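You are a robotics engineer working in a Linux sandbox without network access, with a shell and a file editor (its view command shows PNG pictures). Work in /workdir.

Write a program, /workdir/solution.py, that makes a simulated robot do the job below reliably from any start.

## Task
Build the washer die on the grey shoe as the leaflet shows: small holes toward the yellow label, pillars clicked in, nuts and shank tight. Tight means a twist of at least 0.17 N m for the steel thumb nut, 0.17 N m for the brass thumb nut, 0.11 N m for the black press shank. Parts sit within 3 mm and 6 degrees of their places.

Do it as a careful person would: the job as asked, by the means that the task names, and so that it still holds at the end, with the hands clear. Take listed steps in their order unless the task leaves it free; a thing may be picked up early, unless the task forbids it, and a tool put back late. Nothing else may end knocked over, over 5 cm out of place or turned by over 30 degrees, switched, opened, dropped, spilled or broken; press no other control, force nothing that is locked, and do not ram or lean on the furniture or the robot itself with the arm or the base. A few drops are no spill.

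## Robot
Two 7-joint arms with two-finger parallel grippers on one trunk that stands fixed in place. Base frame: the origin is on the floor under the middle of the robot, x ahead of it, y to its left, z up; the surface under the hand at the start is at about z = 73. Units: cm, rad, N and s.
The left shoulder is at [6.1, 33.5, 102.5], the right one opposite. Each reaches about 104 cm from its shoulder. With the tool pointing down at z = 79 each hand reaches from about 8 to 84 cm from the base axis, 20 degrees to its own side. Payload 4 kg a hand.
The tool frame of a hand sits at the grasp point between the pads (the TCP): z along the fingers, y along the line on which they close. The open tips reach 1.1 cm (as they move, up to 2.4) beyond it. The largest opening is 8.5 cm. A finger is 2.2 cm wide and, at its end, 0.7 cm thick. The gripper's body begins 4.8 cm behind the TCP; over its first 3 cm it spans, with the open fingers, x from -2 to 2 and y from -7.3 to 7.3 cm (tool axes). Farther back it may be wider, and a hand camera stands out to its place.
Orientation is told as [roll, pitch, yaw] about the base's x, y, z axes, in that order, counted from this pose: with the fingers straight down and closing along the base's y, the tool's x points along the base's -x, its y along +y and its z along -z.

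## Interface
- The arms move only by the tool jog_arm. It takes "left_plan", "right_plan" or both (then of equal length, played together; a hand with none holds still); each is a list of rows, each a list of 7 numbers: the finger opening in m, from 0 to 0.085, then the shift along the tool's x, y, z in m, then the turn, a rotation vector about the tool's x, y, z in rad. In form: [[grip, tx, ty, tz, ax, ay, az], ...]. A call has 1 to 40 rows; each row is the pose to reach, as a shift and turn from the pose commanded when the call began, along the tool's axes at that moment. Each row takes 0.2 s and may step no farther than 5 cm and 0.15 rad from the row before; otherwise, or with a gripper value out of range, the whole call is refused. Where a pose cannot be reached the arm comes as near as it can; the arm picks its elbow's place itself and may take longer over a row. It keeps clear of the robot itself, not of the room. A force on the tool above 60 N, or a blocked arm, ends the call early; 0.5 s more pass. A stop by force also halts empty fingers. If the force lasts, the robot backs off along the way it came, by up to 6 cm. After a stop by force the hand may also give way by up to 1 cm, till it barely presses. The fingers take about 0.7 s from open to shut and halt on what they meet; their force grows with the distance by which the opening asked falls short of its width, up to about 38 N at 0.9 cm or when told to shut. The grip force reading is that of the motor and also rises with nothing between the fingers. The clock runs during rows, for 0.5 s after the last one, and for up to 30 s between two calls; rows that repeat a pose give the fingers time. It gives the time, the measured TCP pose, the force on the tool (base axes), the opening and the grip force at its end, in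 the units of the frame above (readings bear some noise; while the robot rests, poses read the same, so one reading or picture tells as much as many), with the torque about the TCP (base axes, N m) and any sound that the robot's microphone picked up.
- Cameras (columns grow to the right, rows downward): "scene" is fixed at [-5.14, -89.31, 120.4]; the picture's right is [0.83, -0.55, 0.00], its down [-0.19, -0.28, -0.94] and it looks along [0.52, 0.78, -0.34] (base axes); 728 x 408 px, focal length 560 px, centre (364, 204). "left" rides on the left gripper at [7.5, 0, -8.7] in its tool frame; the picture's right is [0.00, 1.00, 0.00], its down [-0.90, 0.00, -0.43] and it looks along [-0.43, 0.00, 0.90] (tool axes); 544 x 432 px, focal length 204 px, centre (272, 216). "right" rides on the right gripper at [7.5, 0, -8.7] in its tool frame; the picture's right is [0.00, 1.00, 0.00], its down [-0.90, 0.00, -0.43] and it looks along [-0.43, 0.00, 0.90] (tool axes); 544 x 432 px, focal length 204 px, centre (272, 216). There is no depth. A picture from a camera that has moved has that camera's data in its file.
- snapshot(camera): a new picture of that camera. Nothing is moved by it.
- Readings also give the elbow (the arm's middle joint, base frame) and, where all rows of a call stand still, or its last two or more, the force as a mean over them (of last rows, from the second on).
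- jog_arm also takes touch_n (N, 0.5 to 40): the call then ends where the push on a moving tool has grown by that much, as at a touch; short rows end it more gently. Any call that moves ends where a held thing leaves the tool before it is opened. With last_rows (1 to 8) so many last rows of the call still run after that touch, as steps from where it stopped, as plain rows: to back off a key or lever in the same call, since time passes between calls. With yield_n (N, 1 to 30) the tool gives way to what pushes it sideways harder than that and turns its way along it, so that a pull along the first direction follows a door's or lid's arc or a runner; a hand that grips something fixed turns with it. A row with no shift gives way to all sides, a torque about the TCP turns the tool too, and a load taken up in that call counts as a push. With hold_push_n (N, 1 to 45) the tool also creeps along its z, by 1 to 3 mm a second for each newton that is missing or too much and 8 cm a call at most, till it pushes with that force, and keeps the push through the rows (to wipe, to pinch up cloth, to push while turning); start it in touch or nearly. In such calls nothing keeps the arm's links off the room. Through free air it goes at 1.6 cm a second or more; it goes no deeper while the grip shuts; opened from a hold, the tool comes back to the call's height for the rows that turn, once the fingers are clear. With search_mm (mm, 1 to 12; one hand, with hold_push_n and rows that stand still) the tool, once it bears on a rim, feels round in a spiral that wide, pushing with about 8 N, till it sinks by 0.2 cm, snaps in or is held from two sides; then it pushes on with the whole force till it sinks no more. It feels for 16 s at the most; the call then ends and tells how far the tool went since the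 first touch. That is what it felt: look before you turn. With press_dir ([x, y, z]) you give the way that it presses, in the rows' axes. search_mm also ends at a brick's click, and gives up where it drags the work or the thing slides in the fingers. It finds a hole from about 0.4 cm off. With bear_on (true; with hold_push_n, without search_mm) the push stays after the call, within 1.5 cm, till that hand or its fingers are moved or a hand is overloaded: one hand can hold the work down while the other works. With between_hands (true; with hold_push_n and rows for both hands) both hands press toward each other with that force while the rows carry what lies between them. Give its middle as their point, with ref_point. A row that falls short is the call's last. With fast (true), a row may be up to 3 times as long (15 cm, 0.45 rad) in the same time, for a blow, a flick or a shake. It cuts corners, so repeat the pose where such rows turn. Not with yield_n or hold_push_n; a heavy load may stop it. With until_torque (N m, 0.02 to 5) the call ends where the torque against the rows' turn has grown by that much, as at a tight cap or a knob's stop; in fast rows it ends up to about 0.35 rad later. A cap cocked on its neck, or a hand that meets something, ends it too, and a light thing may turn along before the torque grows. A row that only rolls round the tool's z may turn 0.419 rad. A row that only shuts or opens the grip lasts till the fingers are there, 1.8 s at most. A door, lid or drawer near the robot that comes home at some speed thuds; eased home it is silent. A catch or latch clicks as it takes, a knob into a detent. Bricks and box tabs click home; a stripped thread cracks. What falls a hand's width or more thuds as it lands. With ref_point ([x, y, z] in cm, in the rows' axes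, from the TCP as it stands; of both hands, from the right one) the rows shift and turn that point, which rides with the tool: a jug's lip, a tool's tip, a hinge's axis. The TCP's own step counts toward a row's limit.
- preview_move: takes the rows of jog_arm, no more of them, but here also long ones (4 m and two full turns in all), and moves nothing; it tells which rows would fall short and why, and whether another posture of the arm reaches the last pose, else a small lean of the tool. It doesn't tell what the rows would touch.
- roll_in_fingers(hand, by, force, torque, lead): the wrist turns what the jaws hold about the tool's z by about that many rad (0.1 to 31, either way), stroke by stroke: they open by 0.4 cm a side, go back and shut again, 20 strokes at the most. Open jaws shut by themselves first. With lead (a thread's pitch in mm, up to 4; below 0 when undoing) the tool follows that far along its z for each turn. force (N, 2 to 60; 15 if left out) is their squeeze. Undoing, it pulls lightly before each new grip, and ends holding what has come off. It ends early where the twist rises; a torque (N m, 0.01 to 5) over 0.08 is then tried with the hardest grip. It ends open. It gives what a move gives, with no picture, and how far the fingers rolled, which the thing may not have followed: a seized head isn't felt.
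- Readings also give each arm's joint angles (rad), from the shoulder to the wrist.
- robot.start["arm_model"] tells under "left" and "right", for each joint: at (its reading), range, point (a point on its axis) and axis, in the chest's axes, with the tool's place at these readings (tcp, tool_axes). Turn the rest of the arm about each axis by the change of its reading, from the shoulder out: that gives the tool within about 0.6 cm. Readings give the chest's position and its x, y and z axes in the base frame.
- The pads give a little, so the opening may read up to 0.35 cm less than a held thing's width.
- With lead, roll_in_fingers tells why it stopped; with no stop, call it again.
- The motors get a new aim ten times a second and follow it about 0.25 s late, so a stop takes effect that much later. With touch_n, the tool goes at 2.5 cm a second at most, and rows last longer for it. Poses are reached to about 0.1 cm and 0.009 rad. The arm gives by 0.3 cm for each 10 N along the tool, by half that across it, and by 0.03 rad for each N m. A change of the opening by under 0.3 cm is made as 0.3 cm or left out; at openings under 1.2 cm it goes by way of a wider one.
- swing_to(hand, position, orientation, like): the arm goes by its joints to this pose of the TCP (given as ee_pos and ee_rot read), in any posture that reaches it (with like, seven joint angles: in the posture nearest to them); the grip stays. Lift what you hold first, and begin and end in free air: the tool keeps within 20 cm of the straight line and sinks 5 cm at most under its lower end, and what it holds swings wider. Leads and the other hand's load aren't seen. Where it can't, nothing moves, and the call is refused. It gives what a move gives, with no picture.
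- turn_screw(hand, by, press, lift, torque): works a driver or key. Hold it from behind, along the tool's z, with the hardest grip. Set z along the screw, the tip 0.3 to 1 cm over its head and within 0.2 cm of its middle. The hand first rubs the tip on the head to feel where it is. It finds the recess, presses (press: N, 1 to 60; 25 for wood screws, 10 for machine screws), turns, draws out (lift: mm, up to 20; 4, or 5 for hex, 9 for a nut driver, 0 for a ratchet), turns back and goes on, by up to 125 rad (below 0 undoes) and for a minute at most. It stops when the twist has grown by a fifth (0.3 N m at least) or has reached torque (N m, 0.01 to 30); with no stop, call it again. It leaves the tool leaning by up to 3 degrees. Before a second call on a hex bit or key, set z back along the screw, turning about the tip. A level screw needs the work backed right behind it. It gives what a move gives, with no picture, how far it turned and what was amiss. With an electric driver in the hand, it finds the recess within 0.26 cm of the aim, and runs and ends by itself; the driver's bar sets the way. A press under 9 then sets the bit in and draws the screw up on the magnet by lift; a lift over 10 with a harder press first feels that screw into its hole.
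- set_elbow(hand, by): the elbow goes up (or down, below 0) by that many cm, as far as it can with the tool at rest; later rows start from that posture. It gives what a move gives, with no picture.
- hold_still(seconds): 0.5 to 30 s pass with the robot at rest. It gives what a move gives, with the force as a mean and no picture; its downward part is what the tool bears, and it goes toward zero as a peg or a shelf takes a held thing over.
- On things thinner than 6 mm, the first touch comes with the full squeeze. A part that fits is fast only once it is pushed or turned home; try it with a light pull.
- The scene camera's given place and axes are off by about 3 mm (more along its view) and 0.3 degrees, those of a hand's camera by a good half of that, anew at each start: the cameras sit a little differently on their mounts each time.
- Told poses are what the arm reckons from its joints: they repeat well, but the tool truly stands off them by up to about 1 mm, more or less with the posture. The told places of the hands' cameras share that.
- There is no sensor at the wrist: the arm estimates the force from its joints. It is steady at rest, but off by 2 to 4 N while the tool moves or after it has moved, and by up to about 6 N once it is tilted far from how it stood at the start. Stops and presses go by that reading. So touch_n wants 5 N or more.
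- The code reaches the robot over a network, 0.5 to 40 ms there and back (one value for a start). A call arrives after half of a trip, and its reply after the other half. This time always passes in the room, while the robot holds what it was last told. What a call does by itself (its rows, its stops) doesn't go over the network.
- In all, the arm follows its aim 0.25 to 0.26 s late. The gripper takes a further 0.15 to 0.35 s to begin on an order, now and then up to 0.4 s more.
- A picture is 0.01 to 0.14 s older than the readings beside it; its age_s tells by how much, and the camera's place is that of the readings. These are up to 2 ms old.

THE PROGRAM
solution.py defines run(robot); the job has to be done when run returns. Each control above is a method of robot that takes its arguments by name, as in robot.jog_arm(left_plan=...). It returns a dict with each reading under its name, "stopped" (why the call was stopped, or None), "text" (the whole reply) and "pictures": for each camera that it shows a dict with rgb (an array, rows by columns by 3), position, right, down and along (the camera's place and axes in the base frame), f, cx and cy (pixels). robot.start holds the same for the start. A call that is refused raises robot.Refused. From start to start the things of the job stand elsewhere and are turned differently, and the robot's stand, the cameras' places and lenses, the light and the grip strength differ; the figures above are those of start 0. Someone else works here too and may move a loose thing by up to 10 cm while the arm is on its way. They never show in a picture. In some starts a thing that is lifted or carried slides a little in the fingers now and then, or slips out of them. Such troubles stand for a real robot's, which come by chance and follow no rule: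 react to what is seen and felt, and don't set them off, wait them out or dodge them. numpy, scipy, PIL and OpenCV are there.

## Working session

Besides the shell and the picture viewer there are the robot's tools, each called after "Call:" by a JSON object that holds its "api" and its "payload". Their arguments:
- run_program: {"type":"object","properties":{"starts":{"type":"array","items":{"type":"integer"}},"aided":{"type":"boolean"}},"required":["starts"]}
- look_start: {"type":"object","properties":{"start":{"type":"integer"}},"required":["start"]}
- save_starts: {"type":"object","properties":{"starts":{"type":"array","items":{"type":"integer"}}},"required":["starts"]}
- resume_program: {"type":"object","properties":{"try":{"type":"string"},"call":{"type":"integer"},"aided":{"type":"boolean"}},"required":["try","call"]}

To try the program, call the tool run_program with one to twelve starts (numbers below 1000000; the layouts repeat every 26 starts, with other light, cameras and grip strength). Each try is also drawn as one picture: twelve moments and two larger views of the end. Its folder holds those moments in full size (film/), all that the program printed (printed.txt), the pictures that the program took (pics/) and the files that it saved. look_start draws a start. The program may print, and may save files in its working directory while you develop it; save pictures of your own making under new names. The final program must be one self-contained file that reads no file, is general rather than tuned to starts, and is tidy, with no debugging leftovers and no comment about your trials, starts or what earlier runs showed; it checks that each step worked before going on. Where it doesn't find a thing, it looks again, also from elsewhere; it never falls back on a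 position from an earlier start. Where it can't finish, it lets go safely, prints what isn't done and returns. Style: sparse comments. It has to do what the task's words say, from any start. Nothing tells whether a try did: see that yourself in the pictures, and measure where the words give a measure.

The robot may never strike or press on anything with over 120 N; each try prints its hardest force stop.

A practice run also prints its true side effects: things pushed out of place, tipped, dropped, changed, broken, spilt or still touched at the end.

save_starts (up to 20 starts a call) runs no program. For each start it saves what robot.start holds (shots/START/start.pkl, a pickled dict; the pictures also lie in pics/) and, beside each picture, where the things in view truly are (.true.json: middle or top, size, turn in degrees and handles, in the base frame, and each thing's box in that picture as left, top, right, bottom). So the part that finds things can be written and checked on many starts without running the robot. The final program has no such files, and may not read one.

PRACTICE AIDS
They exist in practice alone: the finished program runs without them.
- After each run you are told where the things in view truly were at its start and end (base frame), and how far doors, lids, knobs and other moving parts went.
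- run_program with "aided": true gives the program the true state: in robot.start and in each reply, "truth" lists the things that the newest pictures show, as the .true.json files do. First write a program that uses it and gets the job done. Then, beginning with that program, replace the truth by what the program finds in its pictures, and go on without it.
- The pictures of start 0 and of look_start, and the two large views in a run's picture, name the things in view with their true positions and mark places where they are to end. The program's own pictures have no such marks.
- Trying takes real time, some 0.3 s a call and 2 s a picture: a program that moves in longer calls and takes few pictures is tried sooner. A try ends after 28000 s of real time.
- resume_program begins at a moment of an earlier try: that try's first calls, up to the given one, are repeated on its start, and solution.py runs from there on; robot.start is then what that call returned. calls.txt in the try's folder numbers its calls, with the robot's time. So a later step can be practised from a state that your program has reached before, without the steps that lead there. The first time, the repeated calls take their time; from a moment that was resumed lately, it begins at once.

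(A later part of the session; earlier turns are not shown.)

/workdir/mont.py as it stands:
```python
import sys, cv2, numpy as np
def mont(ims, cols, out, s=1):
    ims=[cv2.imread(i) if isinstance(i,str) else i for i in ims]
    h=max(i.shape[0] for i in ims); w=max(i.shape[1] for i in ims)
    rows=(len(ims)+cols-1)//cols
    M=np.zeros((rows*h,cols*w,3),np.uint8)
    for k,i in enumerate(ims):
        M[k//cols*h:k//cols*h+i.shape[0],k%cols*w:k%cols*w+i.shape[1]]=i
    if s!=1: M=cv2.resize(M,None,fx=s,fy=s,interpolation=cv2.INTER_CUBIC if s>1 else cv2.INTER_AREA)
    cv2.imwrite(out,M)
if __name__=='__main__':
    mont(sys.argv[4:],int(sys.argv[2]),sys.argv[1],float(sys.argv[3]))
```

Call:
{"api": "run_program", "payload": {"starts": [136,137,138,139,140,141,142,143,144,145,146,147]}}

```text
start 136: the program ran to its end; ended at 2526 s after 894 calls; force stops 0; side effects: none; picture: runs/034_start136/film.png
truly, at the start (base frame, cm): steel die plate middle [36.2, 1.4, 73.6], turned -142.0 degrees; small die ring middle [51.8, -19.0, 73.6], turned 123.0 degrees; large die ring middle [49.7, -33.6, 74.2], turned 54.0 degrees; blue stripper plate middle [46.9, 30.9, 73.5], turned 113.0 degrees; long punch plate middle [70.4, 11.7, 75.1], turned -90.0 degrees; green spacer plate middle [69.1, -9.4, 73.4], turned -35.0 degrees; red top plate middle [61.5, 23.1, 73.6], turned -101.0 degrees; small round punch middle [70.0, -17.5, 75.4], turned -2.0 degrees; large round punch middle [64.0, -13.6, 75.4], turned -127.0 degrees; yellow die spring middle [64.0, 4.2, 75.0], turned 108.0 degrees; brass guide bush middle [45.8, -3.6, 75.0], turned -125.0 degrees; yellow die spring middle [53.6, -38.1, 75.9], turned -101.0 degrees; brass guide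 bush middle [65.9, -26.1, 75.9], turned -159.0 degrees; steel thumb nut middle [68.2, -57.2, 73.7], turned -64.0 degrees; brass thumb nut middle [78.6, -46.2, 73.7], turned -169.0 degrees; guide pillar middle [70.0, -25.0, 78.9], turned -90.0 degrees
truly, at the end (base frame, cm): steel die plate middle [57.2, -5.9, 75.8], turned -90.0 degrees; blue stripper plate middle [57.2, -6.0, 76.9], turned -90.0 degrees; long punch plate middle [57.3, -5.9, 81.9], turned -90.0 degrees; green spacer plate middle [57.3, -5.9, 81.4], turned -90.0 degrees; red top plate middle [57.3, -5.9, 82.4], turned 90.0 degrees; large round punch middle [58.2, -5.9, 79.3], turned 143.0 degrees; yellow die spring middle [57.2, -13.9, 77.2], turned 138.0 degrees; brass guide bush middle [57.2, 2.0, 81.2], turned 135.0 degrees; yellow die spring middle [57.2, 2.0, 77.2], turned -41.0 degrees; brass guide bush middle [57.2, -14.0, 81.2], turned 168.0 degrees; guide pillar middle [57.2, 2.0, 78.6], turned -60.0 degrees; brass thumb nut middle [57.3, -1.9, 83.7], turned 96.0 degrees; guide pillar middle [57.2, -14.0, 78.6], turned 15.0 degrees; black press shank middle [57.3, -5.9, 84.6], turned -102.0 degrees; medium anchor nut middle [57.5, 62.4, 74.5], turned -90.0 degrees; die parts board middle [61.2, -35.5, 74.4], turned -90.0 degrees
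The die is built.

start 137: the program ran to its end; ended at 2382 s after 837 calls; force stops 0; side effects: none; picture: runs/034_start137/film.png
truly, at the start (base frame, cm): steel die plate middle [53.3, 30.0, 73.6], turned -95.0 degrees; small die ring middle [80.7, 11.2, 73.6], turned 80.0 degrees; large die ring middle [63.3, -3.3, 74.2], turned 71.0 degrees; blue stripper plate middle [48.5, 44.4, 73.5], turned 85.0 degrees; long punch plate middle [75.7, 37.3, 75.1], turned -96.0 degrees; green spacer plate middle [74.0, 15.0, 73.4], turned 73.0 degrees; red top plate middle [63.6, 37.3, 73.6], turned -98.0 degrees; small round punch middle [39.8, -22.8, 75.4], turned 177.0 degrees; large round punch middle [81.1, -21.4, 75.4], turned 32.0 degrees; yellow die spring middle [88.8, -22.4, 75.0], turned -172.0 degrees; brass guide bush middle [71.3, -37.1, 75.0], turned 144.0 degrees; yellow die spring middle [50.5, 12.3, 75.0], turned -6.0 degrees; brass guide bush middle [35.0, -13.9, 75.0], turned 154.0 degrees; steel thumb nut middle [37.9, 0.2, 73.7], turned 160.0 degrees; brass thumb nut middle [52.5, -6.8, 73.7], turned -56.0 degrees; guide pillar middle [75.0, -10.0, 78.9], turned -90.0 degrees
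truly, at the end (base frame, cm): steel die plate middle [62.2, 9.0, 75.8], turned -90.0 degrees; blue stripper plate middle [62.2, 9.0, 76.9], turned -90.0 degrees; long punch plate middle [62.2, 9.0, 81.9], turned -90.0 degrees; green spacer plate middle [62.2, 9.0, 81.4], turned -90.0 degrees; red top plate middle [62.2, 8.9, 82.4], turned -90.0 degrees; brass guide bush middle [62.2, 1.0, 81.2], turned -15.0 degrees; yellow die spring middle [62.2, 17.0, 77.2], turned -96.0 degrees; brass guide bush middle [62.2, 17.0, 81.2], turned 96.0 degrees; brass thumb nut middle [62.2, 5.0, 83.7], turned 68.0 degrees; guide pillar middle [62.2, 17.0, 78.6], turned -75.0 degrees; brass thumb nut middle [62.2, 13.0, 83.7], turned 162.0 degrees; guide pillar middle [62.2, 1.0, 78.6], turned -60.0 degrees; black press shank middle [62.2, 8.9, 84.6], turned 153.0 degrees; orange washer pack middle [52.0, -68.5, 74.8], turned 0.0 degrees; green anchor pack middle [46.0, -76.5, 74.8], turned 3.0 degrees
The die is built.

start 138: the program ran to its end; ended at 2812 s after 1023 calls; force stops 0; side effects: none; picture: runs/034_start138/film.png
truly, at the start (base frame, cm): steel die plate middle [46.0, -2.3, 73.6], turned -173.0 degrees; small die ring middle [83.8, -42.8, 73.6], turned -132.0 degrees; large die ring middle [95.5, -34.1, 73.6], turned -118.0 degrees; blue stripper plate middle [52.8, 26.9, 73.5], turned 149.0 degrees; long punch plate middle [76.4, 24.7, 75.1], turned -90.0 degrees; green spacer plate middle [49.2, 14.8, 73.4], turned 94.0 degrees; red top plate middle [68.1, 25.7, 73.6], turned -88.0 degrees; small round punch middle [56.0, 2.6, 75.4], turned 12.0 degrees; large round punch middle [87.9, -32.2, 75.4], turned 9.0 degrees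; yellow die spring middle [72.1, -5.5, 75.0], turned -27.0 degrees; brass guide bush middle [68.3, -48.5, 75.0], turned -2.0 degrees; yellow die spring middle [73.5, -12.6, 75.0], turned -140.0 degrees; brass guide bush middle [74.4, -46.1, 75.0], turned 179.0 degrees; steel thumb nut middle [61.5, -30.5, 74.6], turned 125.0 degrees; brass thumb nut middle [61.7, -53.1, 73.7], turned 26.0 degrees; guide pillar middle [75.0, -20.0, 78.9], turned -90.0 degrees
truly, at the end (base frame, cm): steel die plate middle [62.2, -1.0, 75.8], turned -90.0 degrees; blue stripper plate middle [62.2, -1.0, 76.9], turned -90.0 degrees; long punch plate middle [62.2, -1.0, 81.9], turned -91.0 degrees; green spacer plate middle [62.2, -1.0, 81.4], turned -91.0 degrees; red top plate middle [62.2, -1.0, 82.4], turned 90.0 degrees; large round punch middle [63.1, -1.0, 79.3], turned -124.0 degrees; yellow die spring middle [62.2, -9.0, 77.2], turned 34.0 degrees; brass guide bush middle [62.2, -9.0, 81.2], turned -29.0 degrees; yellow die spring middle [62.2, 7.0, 77.2], turned -110.0 degrees; brass guide bush middle [62.2, 7.0, 81.2], turned -15.0 degrees; brass thumb nut middle [62.2, -5.0, 83.7], turned 27.0 degrees; guide pillar middle [62.2, 7.0, 78.6], turned -60.0 degrees; steel thumb nut middle [62.2, -5.0, 78.1], turned 26.0 degrees; brass thumb nut middle [62.2, 3.0, 83.7], turned -159.0 degrees; guide pillar middle [62.2, -9.0, 78.6], turned 0.0 degrees; black press shank middle [62.2, -1.0, 84.6], turned -13.0 degrees
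The die is built.

start 139: the program ran to its end; ended at 2298 s after 784 calls; force stops 0; side effects: none; picture: runs/034_start139/film.png
truly, at the start (base frame, cm): steel die plate middle [41.7, 5.7, 73.6], turned 80.0 degrees; small die ring middle [66.0, -34.7, 74.5], turned 18.0 degrees; large die ring middle [66.2, -2.4, 73.6], turned -30.0 degrees; blue stripper plate middle [39.5, 24.4, 73.5], turned 108.0 degrees; long punch plate middle [68.1, 28.1, 75.1], turned -84.0 degrees; green spacer plate middle [69.4, 10.6, 73.4], turned -81.0 degrees; red top plate middle [50.1, 45.2, 73.6], turned 22.0 degrees; small round punch middle [70.7, -3.9, 75.4], turned -135.0 degrees; large round punch middle [54.6, -38.4, 76.3], turned -52.0 degrees; yellow die spring middle [68.0, 10.7, 75.8], turned -121.0 degrees; brass guide bush middle [41.7, -25.5, 75.0], turned 119.0 degrees; yellow die spring middle [65.6, -8.6, 75.0], turned -53.0 degrees; brass guide bush middle [78.9, -15.3, 75.0], turned -87.0 degrees; steel thumb nut middle [52.9, -15.2, 74.6], turned -55.0 degrees; brass thumb nut middle [72.7, -8.4, 73.7], turned -153.0 degrees; guide pillar middle [70.0, -15.0, 78.9], turned -90.0 degrees
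truly, at the end (base frame, cm): steel die plate middle [57.2, 4.0, 75.8], turned -90.0 degrees; blue stripper plate middle [57.2, 4.0, 76.9], turned -90.0 degrees; long punch plate middle [57.3, 4.0, 81.9], turned -90.0 degrees; green spacer plate middle [57.3, 4.0, 81.4], turned -90.0 degrees; red top plate middle [57.3, 4.0, 82.4], turned -90.0 degrees; small round punch middle [55.9, 4.1, 79.3], turned 78.0 degrees; large round punch middle [58.2, 4.0, 79.3], turned 65.0 degrees; yellow die spring middle [57.2, -4.0, 77.2], turned 90.0 degrees; brass guide bush middle [57.2, -4.0, 81.2], turned -106.0 degrees; yellow die spring middle [57.2, 12.1, 77.2], turned 111.0 degrees; brass guide bush middle [57.2, 12.0, 81.2], turned -44.0 degrees; brass thumb nut middle [57.3, 0.0, 83.7], turned -168.0 degrees; guide pillar middle [57.2, 12.0, 78.6], turned -120.0 degrees; brass thumb nut middle [57.3, 8.0, 83.7], turned -16.0 degrees; guide pillar middle [57.2, -4.0, 78.6], turned 150.0 degrees; black press shank middle [57.3, 4.0, 84.6], turned 121.0 degrees
The die is built.

start 140: the program ran to its end; ended at 1454 s after 526 calls; force stops 0; side effects: none; picture: runs/034_start140/film.png
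truly, at the start (base frame, cm): steel die plate middle [48.9, 14.2, 73.6], turned 149.0 degrees; small die ring middle [50.0, -4.1, 73.6], turned 58.0 degrees; large die ring middle [62.7, -28.6, 74.5], turned -126.0 degrees; blue stripper plate middle [58.7, 45.0, 73.5], turned -38.0 degrees; long punch plate middle [74.0, 37.5, 75.1], turned -99.0 degrees; green spacer plate middle [74.2, 21.0, 73.4], turned 2.0 degrees; red top plate middle [55.6, 31.9, 73.6], turned -19.0 degrees; small round punch middle [56.5, 6.6, 75.4], turned -50.0 degrees; large round punch middle [38.5, -14.0, 75.4], turned -55.0 degrees; yellow die spring middle [70.6, 1.5, 75.0], turned -23.0 degrees; brass guide bush middle [40.9, -24.4, 75.0], turned 138.0 degrees; yellow die spring middle [57.3, -4.3, 74.3], turned 180.0 degrees; brass guide bush middle [48.4, -39.6, 75.0], turned -49.0 degrees; steel thumb nut middle [89.5, -12.6, 73.7], turned -133.0 degrees; brass thumb nut middle [62.7, -11.3, 74.6], turned 109.0 degrees; guide pillar middle [75.0, -10.0, 78.9], turned -90.0 degrees
truly, at the end (base frame, cm): steel die plate middle [62.2, 9.0, 75.8], turned -90.0 degrees; blue stripper plate middle [63.4, 9.1, 79.1], turned -90.0 degrees; long punch plate middle [74.0, 37.5, 75.1], turned -99.0 degrees; green spacer plate middle [74.2, 21.0, 73.4], turned 2.0 degrees; red top plate middle [55.6, 31.9, 73.6], turned -19.0 degrees; small round punch middle [56.5, 6.6, 75.4], turned -50.0 degrees; large round punch middle [38.5, -14.0, 75.4], turned -55.0 degrees; yellow die spring middle [70.6, 1.5, 75.0], turned -23.0 degrees; brass guide bush middle [40.9, -24.4, 75.0], turned 138.0 degrees; yellow die spring middle [57.3, -4.3, 74.3], turned 180.0 degrees; brass guide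 bush middle [48.4, -39.6, 75.0], turned -49.0 degrees; steel thumb nut middle [89.5, -12.6, 73.7], turned -133.0 degrees; brass thumb nut middle [62.7, -11.3, 74.6], turned 109.0 degrees; guide pillar middle [75.0, -10.0, 78.9], turned -90.0 degrees; steel thumb nut middle [64.0, -4.4, 74.1], turned 98.0 degrees; brass thumb nut middle [84.5, -14.1, 73.7], turned -32.0 degrees
Stopped: the stripper plate was not found
Not done: stripper plate, steel thumb nut, steel thumb nut, guide pillar, guide pillar, die spring, die spring, guide bush, guide bush, punch plate, large punch, small punch, spacer plate, top plate, brass thumb nut, brass thumb nut, press shank

start 141: the program ran to its end; ended at 2107 s after 739 calls; force stops 0; side effects: none; picture: runs/034_start141/film.png
truly, at the start (base frame, cm): steel die plate middle [38.2, 8.1, 73.6], turned -61.0 degrees; small die ring middle [56.8, -43.0, 73.6], turned 58.0 degrees; large die ring middle [82.4, -17.0, 73.6], turned 114.0 degrees; blue stripper plate middle [47.5, 34.9, 73.5], turned -43.0 degrees; long punch plate middle [68.7, 33.5, 75.1], turned 90.0 degrees; green spacer plate middle [68.5, 8.6, 73.4], turned 114.0 degrees; red top plate middle [61.6, 30.2, 73.6], turned -90.0 degrees; small round punch middle [68.2, -46.4, 75.4], turned -150.0 degrees; large round punch middle [39.2, -29.1, 75.4], turned -41.0 degrees; yellow die spring middle [47.4, 10.6, 75.0], turned -172.0 degrees; brass guide bush middle [75.5, -12.4, 75.0], turned 9.0 degrees; yellow die spring middle [59.1, -21.2, 75.9], turned -169.0 degrees; brass guide bush middle [75.3, -25.5, 75.0], turned -155.0 degrees; steel thumb nut middle [46.8, 0.2, 73.7], turned 128.0 degrees; brass thumb nut middle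 [54.7, -33.0, 74.6], turned 69.0 degrees; guide pillar middle [70.0, -15.0, 78.9], turned -90.0 degrees
truly, at the end (base frame, cm): steel die plate middle [57.2, 4.0, 75.8], turned -90.0 degrees; blue stripper plate middle [57.2, 4.0, 76.9], turned -90.0 degrees; long punch plate middle [57.2, 4.0, 81.9], turned -90.0 degrees; green spacer plate middle [57.3, 3.9, 81.4], turned -90.0 degrees; red top plate middle [57.2, 4.0, 82.4], turned 90.0 degrees; large round punch middle [58.1, 3.9, 79.3], turned -177.0 degrees; yellow die spring middle [57.2, -4.0, 77.2], turned 174.0 degrees; brass guide bush middle [57.2, 12.0, 81.2], turned 52.0 degrees; yellow die spring middle [57.1, 12.0, 77.2], turned 176.0 degrees; brass guide bush middle [57.2, -4.0, 81.2], turned -140.0 degrees; steel thumb nut middle [57.2, 0.0, 78.1], turned 20.0 degrees; brass thumb nut middle [57.2, 8.0, 83.7], turned 101.0 degrees; guide pillar middle [57.2, 12.0, 78.6], turned 15.0 degrees; brass thumb nut middle [57.2, 0.0, 83.7], turned 139.0 degrees; guide pillar middle [57.2, -4.0, 78.6], turned 0.0 degrees; black press shank middle [57.2, 4.0, 84.6], turned -87.0 degrees
The die is built.

start 142: the program ran to its end; ended at 2391 s after 840 calls; force stops 0; side effects: none; picture: runs/034_start142/film.png
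truly, at the start (base frame, cm): steel die plate middle [66.1, 7.4, 73.6], turned 104.0 degrees; small die ring middle [70.2, -47.4, 73.6], turned 130.0 degrees; large die ring middle [69.6, -7.0, 73.6], turned 55.0 degrees; blue stripper plate middle [51.0, 42.6, 73.5], turned -133.0 degrees; long punch plate middle [69.8, 24.9, 75.1], turned -94.0 degrees; green spacer plate middle [42.7, 14.6, 73.4], turned -55.0 degrees; red top plate middle [58.6, 24.8, 73.6], turned -95.0 degrees; small round punch middle [46.3, -0.3, 75.4], turned 0.0 degrees; large round punch middle [59.5, -31.3, 76.3], turned 0.0 degrees; yellow die spring middle [50.6, -49.3, 75.0], turned 11.0 degrees; brass guide bush middle [48.3, -30.3, 75.0], turned 108.0 degrees; yellow die spring middle [44.5, -6.8, 75.0], turned 49.0 degrees; brass guide bush middle [36.4, -30.6, 75.0], turned 137.0 degrees; steel thumb nut middle [87.2, -24.9, 73.7], turned -101.0 degrees; brass thumb nut middle [40.1, -16.4, 73.7], turned -16.0 degrees; guide pillar middle [70.0, -20.0, 78.9], turned -90.0 degrees
truly, at the end (base frame, cm): steel die plate middle [57.2, -0.9, 75.8], turned -90.0 degrees; blue stripper plate middle [57.2, -1.0, 76.9], turned -90.0 degrees; long punch plate middle [57.2, -1.0, 81.9], turned -90.0 degrees; green spacer plate middle [57.3, -1.0, 81.4], turned -90.0 degrees; red top plate middle [57.2, -1.0, 82.4], turned 90.0 degrees; small round punch middle [55.8, -1.0, 79.3], turned 100.0 degrees; large round punch middle [58.1, -1.0, 79.3], turned -150.0 degrees; yellow die spring middle [57.2, 7.0, 77.2], turned 26.0 degrees; brass guide bush middle [57.2, 7.0, 81.2], turned 66.0 degrees; yellow die spring middle [57.2, -8.9, 77.2], turned 63.0 degrees; brass guide bush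 middle [57.2, -9.0, 81.2], turned -73.0 degrees; steel thumb nut middle [57.2, -5.0, 78.1], turned -119.0 degrees; brass thumb nut middle [57.2, -5.0, 83.7], turned -73.0 degrees; guide pillar middle [57.2, -9.0, 78.6], turned 15.0 degrees; steel thumb nut middle [57.2, 3.0, 78.1], turned 132.0 degrees; brass thumb nut middle [57.2, 3.0, 83.7], turned 53.0 degrees
The die is built.

start 143: the program ran to its end; ended at 2140 s after 744 calls; force stops 0; side effects: none; picture: runs/034_start143/film.png
truly, at the start (base frame, cm): steel die plate middle [46.6, 17.1, 73.6], turned 103.0 degrees; small die ring middle [44.4, 6.4, 73.6], turned 135.0 degrees; large die ring middle [47.3, -6.5, 73.6], turned 177.0 degrees; blue stripper plate middle [46.7, 37.8, 73.5], turned 121.0 degrees; long punch plate middle [77.4, 40.2, 75.1], turned 0.0 degrees; green spacer plate middle [69.3, 9.7, 73.4], turned 98.0 degrees; red top plate middle [59.3, 39.2, 73.6], turned -105.0 degrees; small round punch middle [45.7, -21.1, 75.4], turned -19.0 degrees; large round punch middle [85.2, -13.7, 75.4], turned 40.0 degrees; yellow die spring middle [71.2, 14.2, 75.8], turned -98.0 degrees; brass guide bush middle [63.2, 8.6, 75.0], turned 15.0 degrees; yellow die spring middle [57.7, -5.0, 75.0], turned -27.0 degrees; brass guide bush middle [40.4, 1.8, 75.0], turned 177.0 degrees; steel thumb nut middle [44.0, -13.7, 73.7], turned 158.0 degrees; brass thumb nut middle [58.8, -17.4, 74.6], turned -15.0 degrees; guide pillar middle [71.3, -12.1, 78.9], turned -91.0 degrees
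truly, at the end (base frame, cm): long punch plate middle [57.2, 8.9, 81.9], turned -90.0 degrees; red top plate middle [57.2, 8.9, 82.4], turned -90.0 degrees; brass guide bush middle [57.2, 17.0, 81.2], turned 30.0 degrees; brass guide bush middle [57.2, 1.0, 81.2], turned 131.0 degrees; brass thumb nut middle [57.1, 4.9, 83.7], turned 4.0 degrees; guide pillar middle [57.2, 17.0, 78.6], turned -151.0 degrees; brass thumb nut middle [57.2, 12.9, 83.7], turned 155.0 degrees; guide pillar middle [57.2, 1.0, 78.6], turned -16.0 degrees; black press shank middle [57.2, 8.9, 84.6], turned -152.0 degrees; orange washer pack middle [47.0, -68.5, 74.8], turned 0.0 degrees; green anchor pack middle [41.0, -76.5, 74.8], turned 3.0 degrees; yellow nut pack middle [53.5, -76.5, 74.8], turned -3.0 degrees
The die is built.

start 144: the program ran to its end; ended at 2478 s after 876 calls; force stops 0; side effects: none; picture: runs/034_start144/film.png
truly, at the start (base frame, cm): steel die plate middle [49.1, 0.8, 73.6], turned 121.0 degrees; small die ring middle [49.1, -30.1, 73.6], turned -92.0 degrees; large die ring middle [45.9, -13.4, 73.6], turned -118.0 degrees; blue stripper plate middle [46.3, 31.8, 73.5], turned 1.0 degrees; long punch plate middle [71.3, -3.1, 75.1], turned 91.0 degrees; green spacer plate middle [49.2, 20.4, 73.4], turned 126.0 degrees; red top plate middle [65.6, 19.6, 73.6], turned -76.0 degrees; small round punch middle [53.3, -31.8, 75.4], turned -52.0 degrees; large round punch middle [64.3, -45.7, 76.3], turned -63.0 degrees; yellow die spring middle [68.8, -43.1, 75.9], turned 111.0 degrees; brass guide bush middle [85.5, -25.9, 75.0], turned 85.0 degrees; yellow die spring middle [54.5, -14.6, 75.0], turned 104.0 degrees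; brass guide bush middle [52.4, -24.6, 74.3], turned 81.0 degrees; steel thumb nut middle [50.8, 5.9, 73.7], turned 123.0 degrees; brass thumb nut middle [59.0, -46.6, 74.6], turned -92.0 degrees; guide pillar middle [76.2, -23.2, 78.9], turned -90.0 degrees
truly, at the end (base frame, cm): steel die plate middle [62.2, -5.9, 75.8], turned -90.0 degrees; blue stripper plate middle [62.2, -6.0, 76.9], turned -90.0 degrees; long punch plate middle [62.2, -6.0, 81.9], turned -90.0 degrees; green spacer plate middle [62.2, -5.9, 81.4], turned -91.0 degrees; red top plate middle [62.2, -6.0, 82.4], turned 90.0 degrees; large round punch middle [63.1, -6.0, 79.3], turned -139.0 degrees; yellow die spring middle [62.3, -14.0, 77.2], turned 51.0 degrees; brass guide bush middle [62.2, 2.0, 81.2], turned 151.0 degrees; brass guide bush middle [62.2, -14.0, 81.2], turned 59.0 degrees; brass thumb nut middle [62.2, -10.0, 83.7], turned 14.0 degrees; guide pillar middle [62.2, 2.0, 78.6], turned 30.0 degrees; brass thumb nut middle [62.2, -2.0, 83.7], turned 35.0 degrees; guide pillar middle [62.2, -14.0, 78.6], turned 15.0 degrees; black press shank middle [62.2, -6.0, 84.6], turned 167.0 degrees; medium anchor nut middle [62.5, 62.4, 74.5], turned -90.0 degrees; large anchor nut middle [62.5, 69.0, 74.7], turned -90.0 degrees
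The die is built.

start 145: the program ran to its end; ended at 2206 s after 790 calls; force stops 0; side effects: none; picture: runs/034_start145/film.png
truly, at the start (base frame, cm): steel die plate middle [38.1, 12.9, 73.6], turned 172.0 degrees; small die ring middle [46.1, 3.8, 73.6], turned -117.0 degrees; large die ring middle [60.7, -33.4, 73.6], turned -86.0 degrees; blue stripper plate middle [43.4, 23.2, 73.5], turned 3.0 degrees; long punch plate middle [71.8, 38.5, 75.1], turned -89.0 degrees; green spacer plate middle [67.7, 16.8, 73.4], turned 74.0 degrees; red top plate middle [44.9, 36.8, 73.6], turned -170.0 degrees; small round punch middle [83.1, -5.6, 75.4], turned -136.0 degrees; large round punch middle [52.8, -17.7, 76.3], turned -118.0 degrees; yellow die spring middle [37.8, 0.5, 75.0], turned 62.0 degrees; brass guide bush middle [71.0, 4.7, 75.0], turned -145.0 degrees; yellow die spring middle [65.6, -22.9, 75.9], turned 112.0 degrees; brass guide bush middle [32.2, -19.5, 75.0], turned -3.0 degrees; steel thumb nut middle [46.5, -13.1, 73.7], turned 118.0 degrees; brass thumb nut middle [67.8, 18.4, 74.5], turned 51.0 degrees; guide pillar middle [70.0, -5.0, 78.9], turned -90.0 degrees
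truly, at the end (base frame, cm): steel die plate middle [57.2, 14.0, 75.8], turned -90.0 degrees; blue stripper plate middle [57.2, 14.1, 76.9], turned -90.0 degrees; long punch plate middle [57.2, 14.0, 81.9], turned -91.0 degrees; green spacer plate middle [57.2, 14.0, 81.4], turned -90.0 degrees; red top plate middle [57.2, 14.0, 82.4], turned -90.0 degrees; small round punch middle [55.8, 14.0, 79.3], turned -170.0 degrees; yellow die spring middle [57.2, 6.1, 77.2], turned 136.0 degrees; brass guide bush middle [57.2, 22.0, 81.2], turned 125.0 degrees; yellow die spring middle [57.2, 22.0, 77.2], turned 7.0 degrees; brass guide bush middle [57.2, 6.0, 81.2], turned -64.0 degrees; steel thumb nut middle [57.2, 18.0, 78.1], turned 174.0 degrees; brass thumb nut middle [57.2, 10.0, 83.7], turned 142.0 degrees; guide pillar middle [57.2, 22.0, 78.6], turned 120.0 degrees; brass thumb nut middle [57.2, 18.0, 83.7], turned 10.0 degrees; guide pillar middle [57.2, 6.0, 78.6], turned -75.0 degrees; black press shank middle [57.2, 14.0, 84.6], turned 141.0 degrees
The die is built.

start 146: the program ran to its end; ended at 2424 s after 828 calls; force stops 0; side effects: none; picture: runs/034_start146/film.png
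truly, at the start (base frame, cm): steel die plate middle [52.8, 28.7, 73.6], turned -78.0 degrees; small die ring middle [85.0, -13.5, 73.6], turned 114.0 degrees; large die ring middle [53.7, -34.8, 74.1], turned 16.0 degrees; blue stripper plate middle [54.9, 53.3, 73.5], turned -174.0 degrees; long punch plate middle [37.5, 18.2, 75.1], turned 61.0 degrees; green spacer plate middle [69.6, 16.1, 73.4], turned 88.0 degrees; red top plate middle [66.4, 37.4, 73.6], turned -110.0 degrees; small round punch middle [73.9, -18.2, 75.4], turned -111.0 degrees; large round punch middle [50.7, -8.2, 76.3], turned 149.0 degrees; yellow die spring middle [69.6, 20.9, 75.8], turned -64.0 degrees; brass guide bush middle [64.4, -41.4, 75.0], turned -88.0 degrees; yellow die spring middle [41.4, -21.1, 75.0], turned -88.0 degrees; brass guide bush middle [61.4, -18.0, 75.9], turned 119.0 degrees; steel thumb nut middle [61.6, 20.8, 73.7], turned -58.0 degrees; brass thumb nut middle [73.1, -0.9, 73.7], turned -123.0 degrees; guide pillar middle [70.0, -10.0, 78.9], turned -90.0 degrees
truly, at the end (base frame, cm): steel die plate middle [57.2, 9.0, 75.8], turned -90.0 degrees; blue stripper plate middle [57.2, 9.0, 76.9], turned -90.0 degrees; long punch plate middle [57.3, 9.0, 81.9], turned -90.0 degrees; green spacer plate middle [57.3, 9.0, 81.4], turned -90.0 degrees; red top plate middle [57.3, 9.0, 82.4], turned -90.0 degrees; small round punch middle [55.9, 9.0, 79.3], turned 160.0 degrees; large round punch middle [58.1, 9.0, 79.3], turned 134.0 degrees; yellow die spring middle [57.2, 1.0, 77.2], turned -124.0 degrees; brass guide bush middle [57.2, 1.0, 81.2], turned 167.0 degrees; yellow die spring middle [57.2, 17.0, 77.2], turned 31.0 degrees; brass guide bush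 middle [57.2, 17.0, 81.2], turned -45.0 degrees; steel thumb nut middle [57.2, 13.0, 78.1], turned -75.0 degrees; brass thumb nut middle [57.3, 13.0, 83.7], turned 103.0 degrees; guide pillar middle [57.2, 17.0, 78.6], turned -165.0 degrees; steel thumb nut middle [57.2, 5.0, 78.1], turned -23.0 degrees; brass thumb nut middle [57.3, 5.0, 83.7], turned 162.0 degrees
The die is built.

start 147: the program ran to its end; ended at 2265 s after 797 calls; force stops 0; side effects: none; picture: runs/034_start147/film.png
truly, at the start (base frame, cm): steel die plate middle [44.3, -6.3, 73.6], turned 110.0 degrees; small die ring middle [65.0, -9.3, 73.6], turned 85.0 degrees; large die ring middle [65.7, -21.9, 74.5], turned -12.0 degrees; blue stripper plate middle [44.6, 12.4, 73.5], turned 15.0 degrees; long punch plate middle [68.5, 27.7, 75.1], turned -101.0 degrees; green spacer plate middle [53.5, 30.2, 73.4], turned 81.0 degrees; red top plate middle [45.2, 40.9, 73.6], turned 176.0 degrees; small round punch middle [41.7, -27.5, 75.4], turned -129.0 degrees; large round punch middle [52.0, -10.8, 75.4], turned 78.0 degrees; yellow die spring middle [61.3, 18.9, 75.0], turned -9.0 degrees; brass guide bush middle [76.8, -8.5, 75.0], turned 151.0 degrees; yellow die spring middle [65.2, -42.3, 75.0], turned 65.0 degrees; brass guide bush middle [80.7, -35.6, 75.0], turned 152.0 degrees; steel thumb nut middle [68.2, 6.9, 73.7], turned 69.0 degrees; brass thumb nut middle [87.3, -41.2, 73.7], turned 158.0 degrees; guide pillar middle [70.0, -15.0, 78.9], turned -90.0 degrees
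truly, at the end (base frame, cm): steel die plate middle [57.2, 4.0, 75.8], turned -90.0 degrees; blue stripper plate middle [57.2, 4.0, 76.9], turned -90.0 degrees; long punch plate middle [57.2, 4.0, 81.9], turned -90.0 degrees; green spacer plate middle [57.2, 4.0, 81.4], turned -90.0 degrees; red top plate middle [57.2, 4.0, 82.4], turned -90.0 degrees; small round punch middle [55.8, 4.0, 79.3], turned 34.0 degrees; large round punch middle [58.1, 4.0, 79.3], turned -134.0 degrees; yellow die spring middle [57.3, 12.0, 77.2], turned -69.0 degrees; brass guide bush middle [57.2, -4.0, 81.2], turned -89.0 degrees; yellow die spring middle [57.2, -4.0, 77.2], turned -86.0 degrees; brass guide bush middle [57.2, 12.1, 81.2], turned -105.0 degrees; steel thumb nut middle [57.2, 0.0, 78.1], turned 81.0 degrees; brass thumb nut middle [57.2, 0.0, 83.7], turned -98.0 degrees; guide pillar middle [57.2, 12.0, 78.6], turned 15.0 degrees; steel thumb nut middle [57.2, 8.0, 78.1], turned 76.0 degrees; brass thumb nut middle [57.2, 8.0, 83.7], turned 107.0 degrees
The die is built.
```

```bash
cd /workdir; python3 cs.py 034_start140 60 130 2>&1 | cut -c1-1500; cat rng.py; cat cs.py
```

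```text
 [60#168]jjjjjjjwwjwwjjjjjjjjj [61#190]jjw [62#194]jjjjjwj [63#202]jjjjjjjjjjjjjjjjjjjjjjwjjjjjjjjj [64#235]ww [65#238]jjjjjw [66#245]jjjw [67#250]ww [68#253]w [69#255]w [70#257]w [71#259]w [72#261]w [73#263]w [74#265]w [75#267]w [76#269]w [77#271]w [78#273]w [79#275]w [80#277]wwww [81#282]w [82#284]w [83#286]w [84#288]w [85#290]w [86#292]w [87#294]w [88#296]w [89#298]ww [90#301]wwww [91#306]w [92#308]wwjw [93#313]w [94#315]w [95#317]w [96#319]w [97#321]w [98#323]w [99#325]w [100#327]w [101#329]ww [102#332]wwww [103#337]w [104#339]wwww [105#344]w [106#346]w [107#348]w [108#350]ww [109#353]wwww [110#358]w [111#360]w [112#362]w [113#364]w [114#366]w [115#368]wwww [116#373]www [117#377]ww [118#380]ww [119#383]w [120#385]w [121#387]wwww [122#392]w [123#394]w [124#396]w [125#398]w [126#400]w [127#402]w [128#404]w [129#406]w [130#408]w
import sys,glob,cv2
from mont import mont
L=[]
for a in sys.argv[3:]:
    s,r=a.split(':'); i,j=map(int,r.split('-'))
    d=f'/workdir/runs/{sys.argv[1]}_start{s}'
    n=sum('snapshot' in l for l in open(d+'/calls.txt'))
    fs=sorted(glob.glob(d+'/pics/*.png'),key=lambda f:int(f.split('/')[-1].split('_')[0]))[-n:]
    for k in range(i,j+1):
        im=cv2.resize(cv2.imread(fs[k])[50:330,122:422],(200,187),interpolation=cv2.INTER_AREA); cv2.putText(im,f'{s} {k}',(2,14),0,.5,(0,255,0)); L.append(im)
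mont(L,8,f'/workdir/v/{sys.argv[2]}.png')
import sys
d=f'/workdir/runs/{sys.argv[1]}'
calls=[l.split() for l in open(d+'/calls.txt')]
k=0;o=''
for c in calls:
    x={'snapshot':'S','swing_to':'w','jog_arm':'j','roll_in_fingers':'R'}[c[3]]
    if x=='S':
        if k==int(sys.argv[2]): o=''
        x=f' [{k}#{c[0]}]'; k+=1
        if k>int(sys.argv[3])+1: break
    o+=x
print(o)
```

View /workdir/runs/034_start140/film.png

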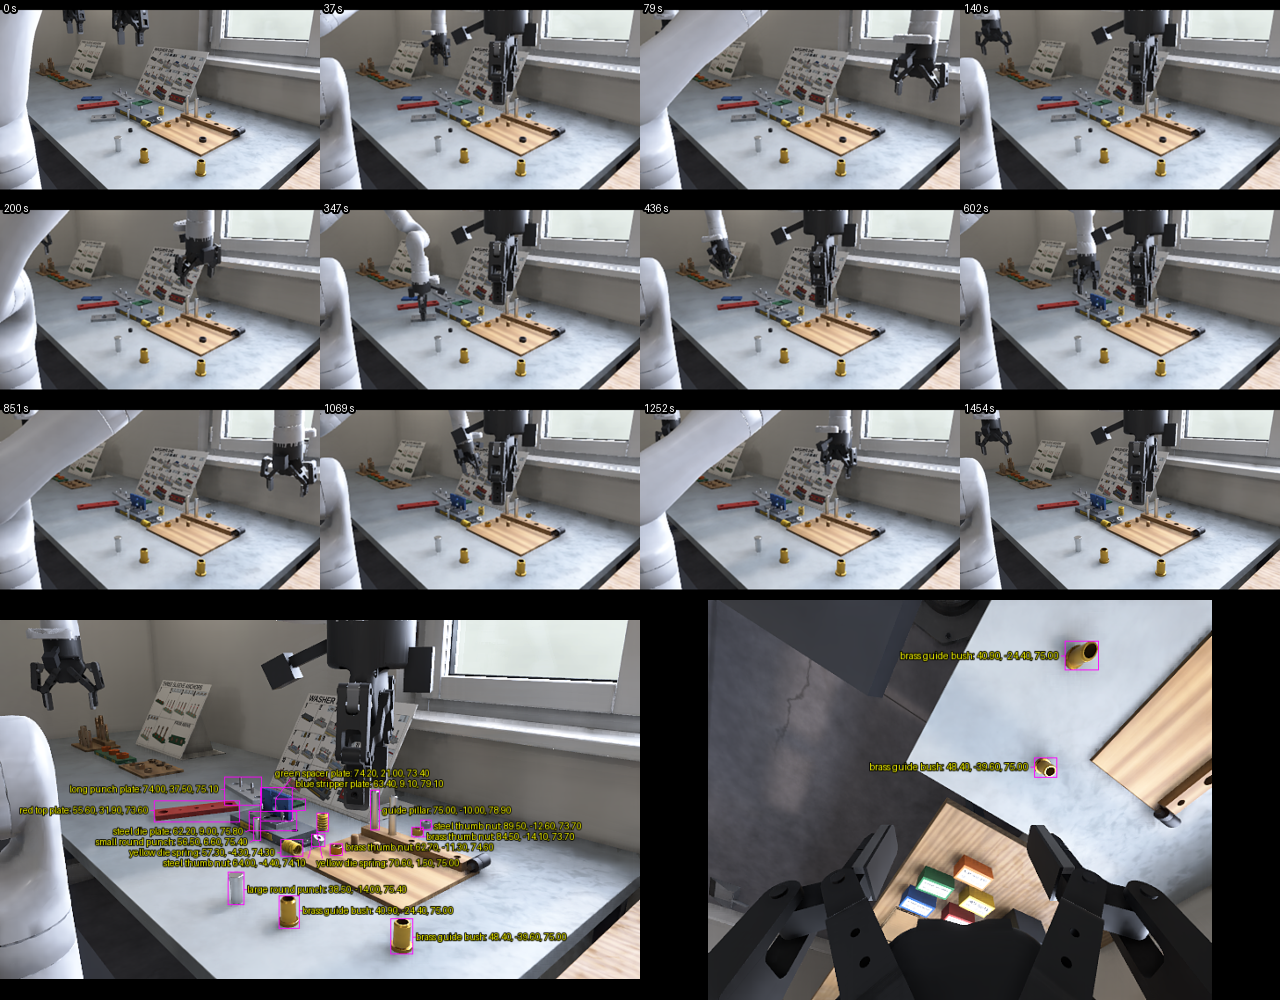

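```bash
cd /workdir && python3 rng.py 034 a 140:64-71 && sed -n '238,252p' runs/034_start140/calls.txt | cut -c1-200; cat src/g_find.py
```

```text
238 534.7 s snapshot
239 536.2 s jog_arm
240 537.6 s jog_arm
241 539.6 s jog_arm
242 541.0 s jog_arm
243 541.9 s jog_arm
244 544.4 s swing_to
245 544.5 s snapshot
246 545.9 s jog_arm
247 547.4 s jog_arm
248 549.4 s jog_arm
249 550.6 s swing_to
250 550.6 s snapshot
251 557.0 s swing_to
252 563.4 s swing_to
# ---------------------------------------------------------------- finding

AREA = (22, -64), (101, 58)
CELL = 0.125
PLANE_STEP = 0.9


class Relief:
    """The height of the given things over the table, on a grid."""

    LOW = vec(5, -85)

    def __init__(self, things):
        grid = np.full((1360, 880), TABLE, np.float32)
        lumps = [thing.world(lump) for thing in things for lump in thing.solid.lumps]
        for p in sorted(lumps, key=lambda p: p[:, 2].max()):
            outline = cv2.convexHull(np.round((p[:, :2] - self.LOW) / CELL * 16).astype(np.int32))
            cv2.fillConvexPoly(grid, outline, max(TABLE, p[:, 2].max()), shift=4)
        self.grids = {0: grid}

    def at(self, p, margin=0.0):
        """The greatest height within the margin of each point."""
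        n = int(round(margin / CELL))
        if n not in self.grids:
            self.grids[n] = cv2.dilate(self.grids[0], cv2.getStructuringElement(cv2.MORPH_ELLIPSE, (2 * n + 1,) * 2))
        i = np.clip(np.round((p[..., :2] - self.LOW) / CELL).astype(int), 0, (879, 1359))
        return self.grids[n][i[..., 1], i[..., 0]]

    def patch(self, low, size):
        i, j = np.round((low - self.LOW) / CELL).astype(int)
        return self.grids[0][j:j + size[1], i:i + size[0]].copy()


def mark_known(views, things):
    """Marks the edges of these things in the pictures, so that they count for no other."""
    for view in views:
        view.known[:] = 0
        for thing in things:
            if np.linalg.norm(view.eye - thing.middle) < 45 + thing.solid.radius:
                p, t = seen_edges(thing, view)
                ends = view.project(p[:, None] + t[:, None] * vec(-1, 1)[:, None] * thing.solid.pitch * 0.8)
                cv2.polylines(view.known, list(np.round(ends).astype(np.int32)), False, 1, 2)


class Plan:
    """The pictures' edges, laid together on level planes over a rectangle of the table."""

    def __init__(self, views, low, high, spread=1):
        self.views, self.low, self.spread = views, np.array(low, float), spread
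        self.size = np.ceil((np.array(high) - low) / CELL / 2).astype(int) * 2
        self.old = ()  # planes over the whole table with edges that are not to count
        self.explain([])

    def explain(self, things):
        """Leaves out the edges of things that are known, and the room that they take."""
        self.planes = {}
        mark_known(self.views, things)
        self.relief = Relief([t for t in things if not t.kind.round and t.kind is not LEAFLET])
        self.ground, self.tops = (relief.patch(self.low, self.size) for relief in (self.relief, Relief(things)))
        self.free = self.tops < self.ground + 0.3

    def plane(self, level, coiled):
        """The edge directions on the plane that many steps over the table."""
        if (level, coiled) not in self.planes:
            z = TABLE + 0.35 + level * PLANE_STEP
            total = np.zeros((*self.size[::-1], 2), np.float32)
            weight = np.full(self.size[::-1], 0.03, np.float32)
            for v in self.views:
                h = self.spread * (v.eye[2] - z)
                i0, i1 = (np.clip((v.eye[:2] + s * h - self.low) / CELL, 0, self.size).astype(int) for s in (-1, 1))
                if (i1 - i0).min() < 4:
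                    continue
                corner = vec(*(self.low + i0 * CELL), z) - v.eye
                K = np.array([[v.f, 0, v.centre[0]], [0, v.f, v.centre[1]], [0, 0, 1]])
                H = K @ v.axes.T @ np.c_[[CELL, 0, 0], [0, CELL, 0], corner]
                image, mask = (cv2.warpPerspective(a, H, (i1 - i0).tolist(), flags=mode | cv2.WARP_INVERSE_MAP)
                               for a, mode in ((v.layer(coiled), cv2.INTER_LINEAR),
                                               (v.usable * (2 - v.known), cv2.INTER_NEAREST)))
                x, y = (corner[k] + np.arange(i1[k] - i0[k]) * CELL for k in (0, 1))
                w = np.outer(np.exp(-2.5 * (y / h) ** 2), np.exp(-2.5 * (x / h) ** 2)).astype(np.float32)
                window = np.s_[i0[1]:i1[1], i0[0]:i1[0]]
                field = edge_directions(image, EDGE_FLOOR * min(1.0, CELL * v.f / h))
                total[window] += field * (w * (mask == 2))[..., None]
                weight[window] += w * mask * np.float32(0.5)
            total /= weight[..., None]
            if 0 <= level < len(self.old) and not coiled:
                old = cv2.warpAffine(self.old[level].astype(np.float32), np.c_[np.eye(2), (AREA[0] - self.low) / CELL],
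                                     self.size.tolist())
                total *= 1 - np.clip((total * old).sum(-1) / ((total ** 2).sum(-1) + 1e-4), 0, 1)[..., None]
            self.planes[level, coiled] = total.astype(np.float16)
        return self.planes[level, coiled]

    def field(self, height, coiled):
        """The edge directions at a height over whatever is known to lie there."""
        levels = np.round((self.ground + height - TABLE - 0.35) / PLANE_STEP).astype(np.int8)
        field = np.zeros((*levels.shape, 2), np.float32)
        for level in np.unique(levels[self.free]):
            here = self.free & (levels == level)
            field[here] = self.plane(level, coiled)[here]
        return field

    def matches(self, kind, attitudes, count, plane=None):
        """The best places for a kind's outline as seen from above: on what is known, or in the plane given."""
        solid, up = Thing(kind, attitudes[0], UP).solid, attitudes[0][2]
        scale = 1 if solid.radius < 2 or len(attitudes) == 1 else 2
        cell = CELL * scale
        heights = (solid.points - solid.middle) @ up
        level = heights.max() * abs(up[2]) if kind.round else heights.min() + kind.height * (kind is not LEAFLET)
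        if plane is None:
            field, ground, free = self.field(level - heights.min(), solid.coiled), self.ground, self.free
        else:
            field = self.plane(plane, solid.coiled).astype(np.float32)
            ground = np.full_like(self.ground, TABLE + 0.35 + plane * PLANE_STEP - level + heights.min())
            highest = ndimage.maximum_filter(self.tops, int(2 * solid.radius / CELL))
            free = (ground > TABLE - 0.5) & (ground < highest + 1)
        field = cv2.split(cv2.resize(field, None, fx=1 / scale, fy=1 / scale, interpolation=cv2.INTER_AREA))
        points, tangents = solid.edges(solid.middle + 500 * up)
        near = np.abs((points - solid.middle) @ up - level) < (0.7 if abs(up[2]) < 0.5 else 0.25)
        points, tangents = points[near] - solid.middle, tangents[near]
        share = np.full(len(points), 1 / ((tangents @ attitudes[0].T)[:, :2] ** 2).sum())
        if solid.outline:
            # A straight edge that runs on past both ends is no such part.
            side, step = tangents[:, 2] > 0.5, UP * (kind.height + 0.5)
            points = np.vstack([points, points[side] + step, points[side] - step])
            tangents = np.vstack([tangents, tangents[side], tangents[side]])
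            share = np.r_[share, -0.4 * share[side], -0.4 * share[side]]
        half = int(np.linalg.norm(points, axis=1).max() / cell) + 3
        best = np.zeros(field[0].shape, np.float32)
        which = np.zeros(best.shape, np.uint8)
        for n, R in enumerate(attitudes):
            p, t = points @ R.T, tangents @ R.T
            weights = np.c_[t[:, 1] ** 2 - t[:, 0] ** 2, -2 * t[:, 0] * t[:, 1]] * share[:, None]
            kernel = np.zeros((2 * half + 1, 2 * half + 1, 2), np.float32)
            i = np.round(p[:, :2] / cell).astype(int) + half
            np.add.at(kernel, (i[:, 1], i[:, 0]), weights)
            kernel = cv2.split(cv2.GaussianBlur(kernel, (0, 0), 0.5))
            score = sum(cv2.filter2D(f, -1, k, borderType=cv2.BORDER_CONSTANT) for f, k in zip(field, kernel))
            which[score > best] = n
            best = np.maximum(best, score)
        best *= free[::scale, ::scale]
        peaks = np.argwhere((best == ndimage.maximum_filter(best, int(2.0 / cell))) & (best > 0.08))
        found = []
        for j, i in sorted(peaks, key=lambda k: -best[k[0], k[1]])[:count]:
            R = attitudes[which[j, i]]
            place = self.low + (vec(i, j) + (scale - 1) / 4) * cell
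            middle = vec(*place, ground[j * scale, i * scale] - heights.min())
            found.append(Thing(kind, R, middle - R @ solid.middle))
            found[-1].score = best[j, i]
        return found


def flat(step, span=PI):
    return [rot_z(a) for a in np.arange(0, span - 1e-6, np.radians(step))]


def plain(kind):
    return [flat(360 if kind.round else 4)]


def odd(kind):
    """Groups of attitudes of a turned part that has fallen over."""
    lying = [R @ kind.lying for R in flat(min(12, 36 / kind.height), PI if kind.two_ended else 2 * PI)]
    return [lying] + [[rot_y(PI)]] * (not kind.two_ended) if kind.round else []


def shortlist(things, views, count):
    """The best so many of the things whose colour the pictures bear out; those in a crowd count for less."""
    chosen, things = [], list(things)
    places, scores = np.array([t.middle for t in things]), vec(*(t.score for t in things))
    while len(chosen) < count and scores.any():
        k = scores.argmax()
        scores[k] = 0
        if hue_match(things[k], nearest_views(views, places[k], 3)) > 0.1:
            chosen.append(things[k])
            scores[np.linalg.norm(places - places[k], axis=1) < 15] *= 0.93
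    return chosen
```

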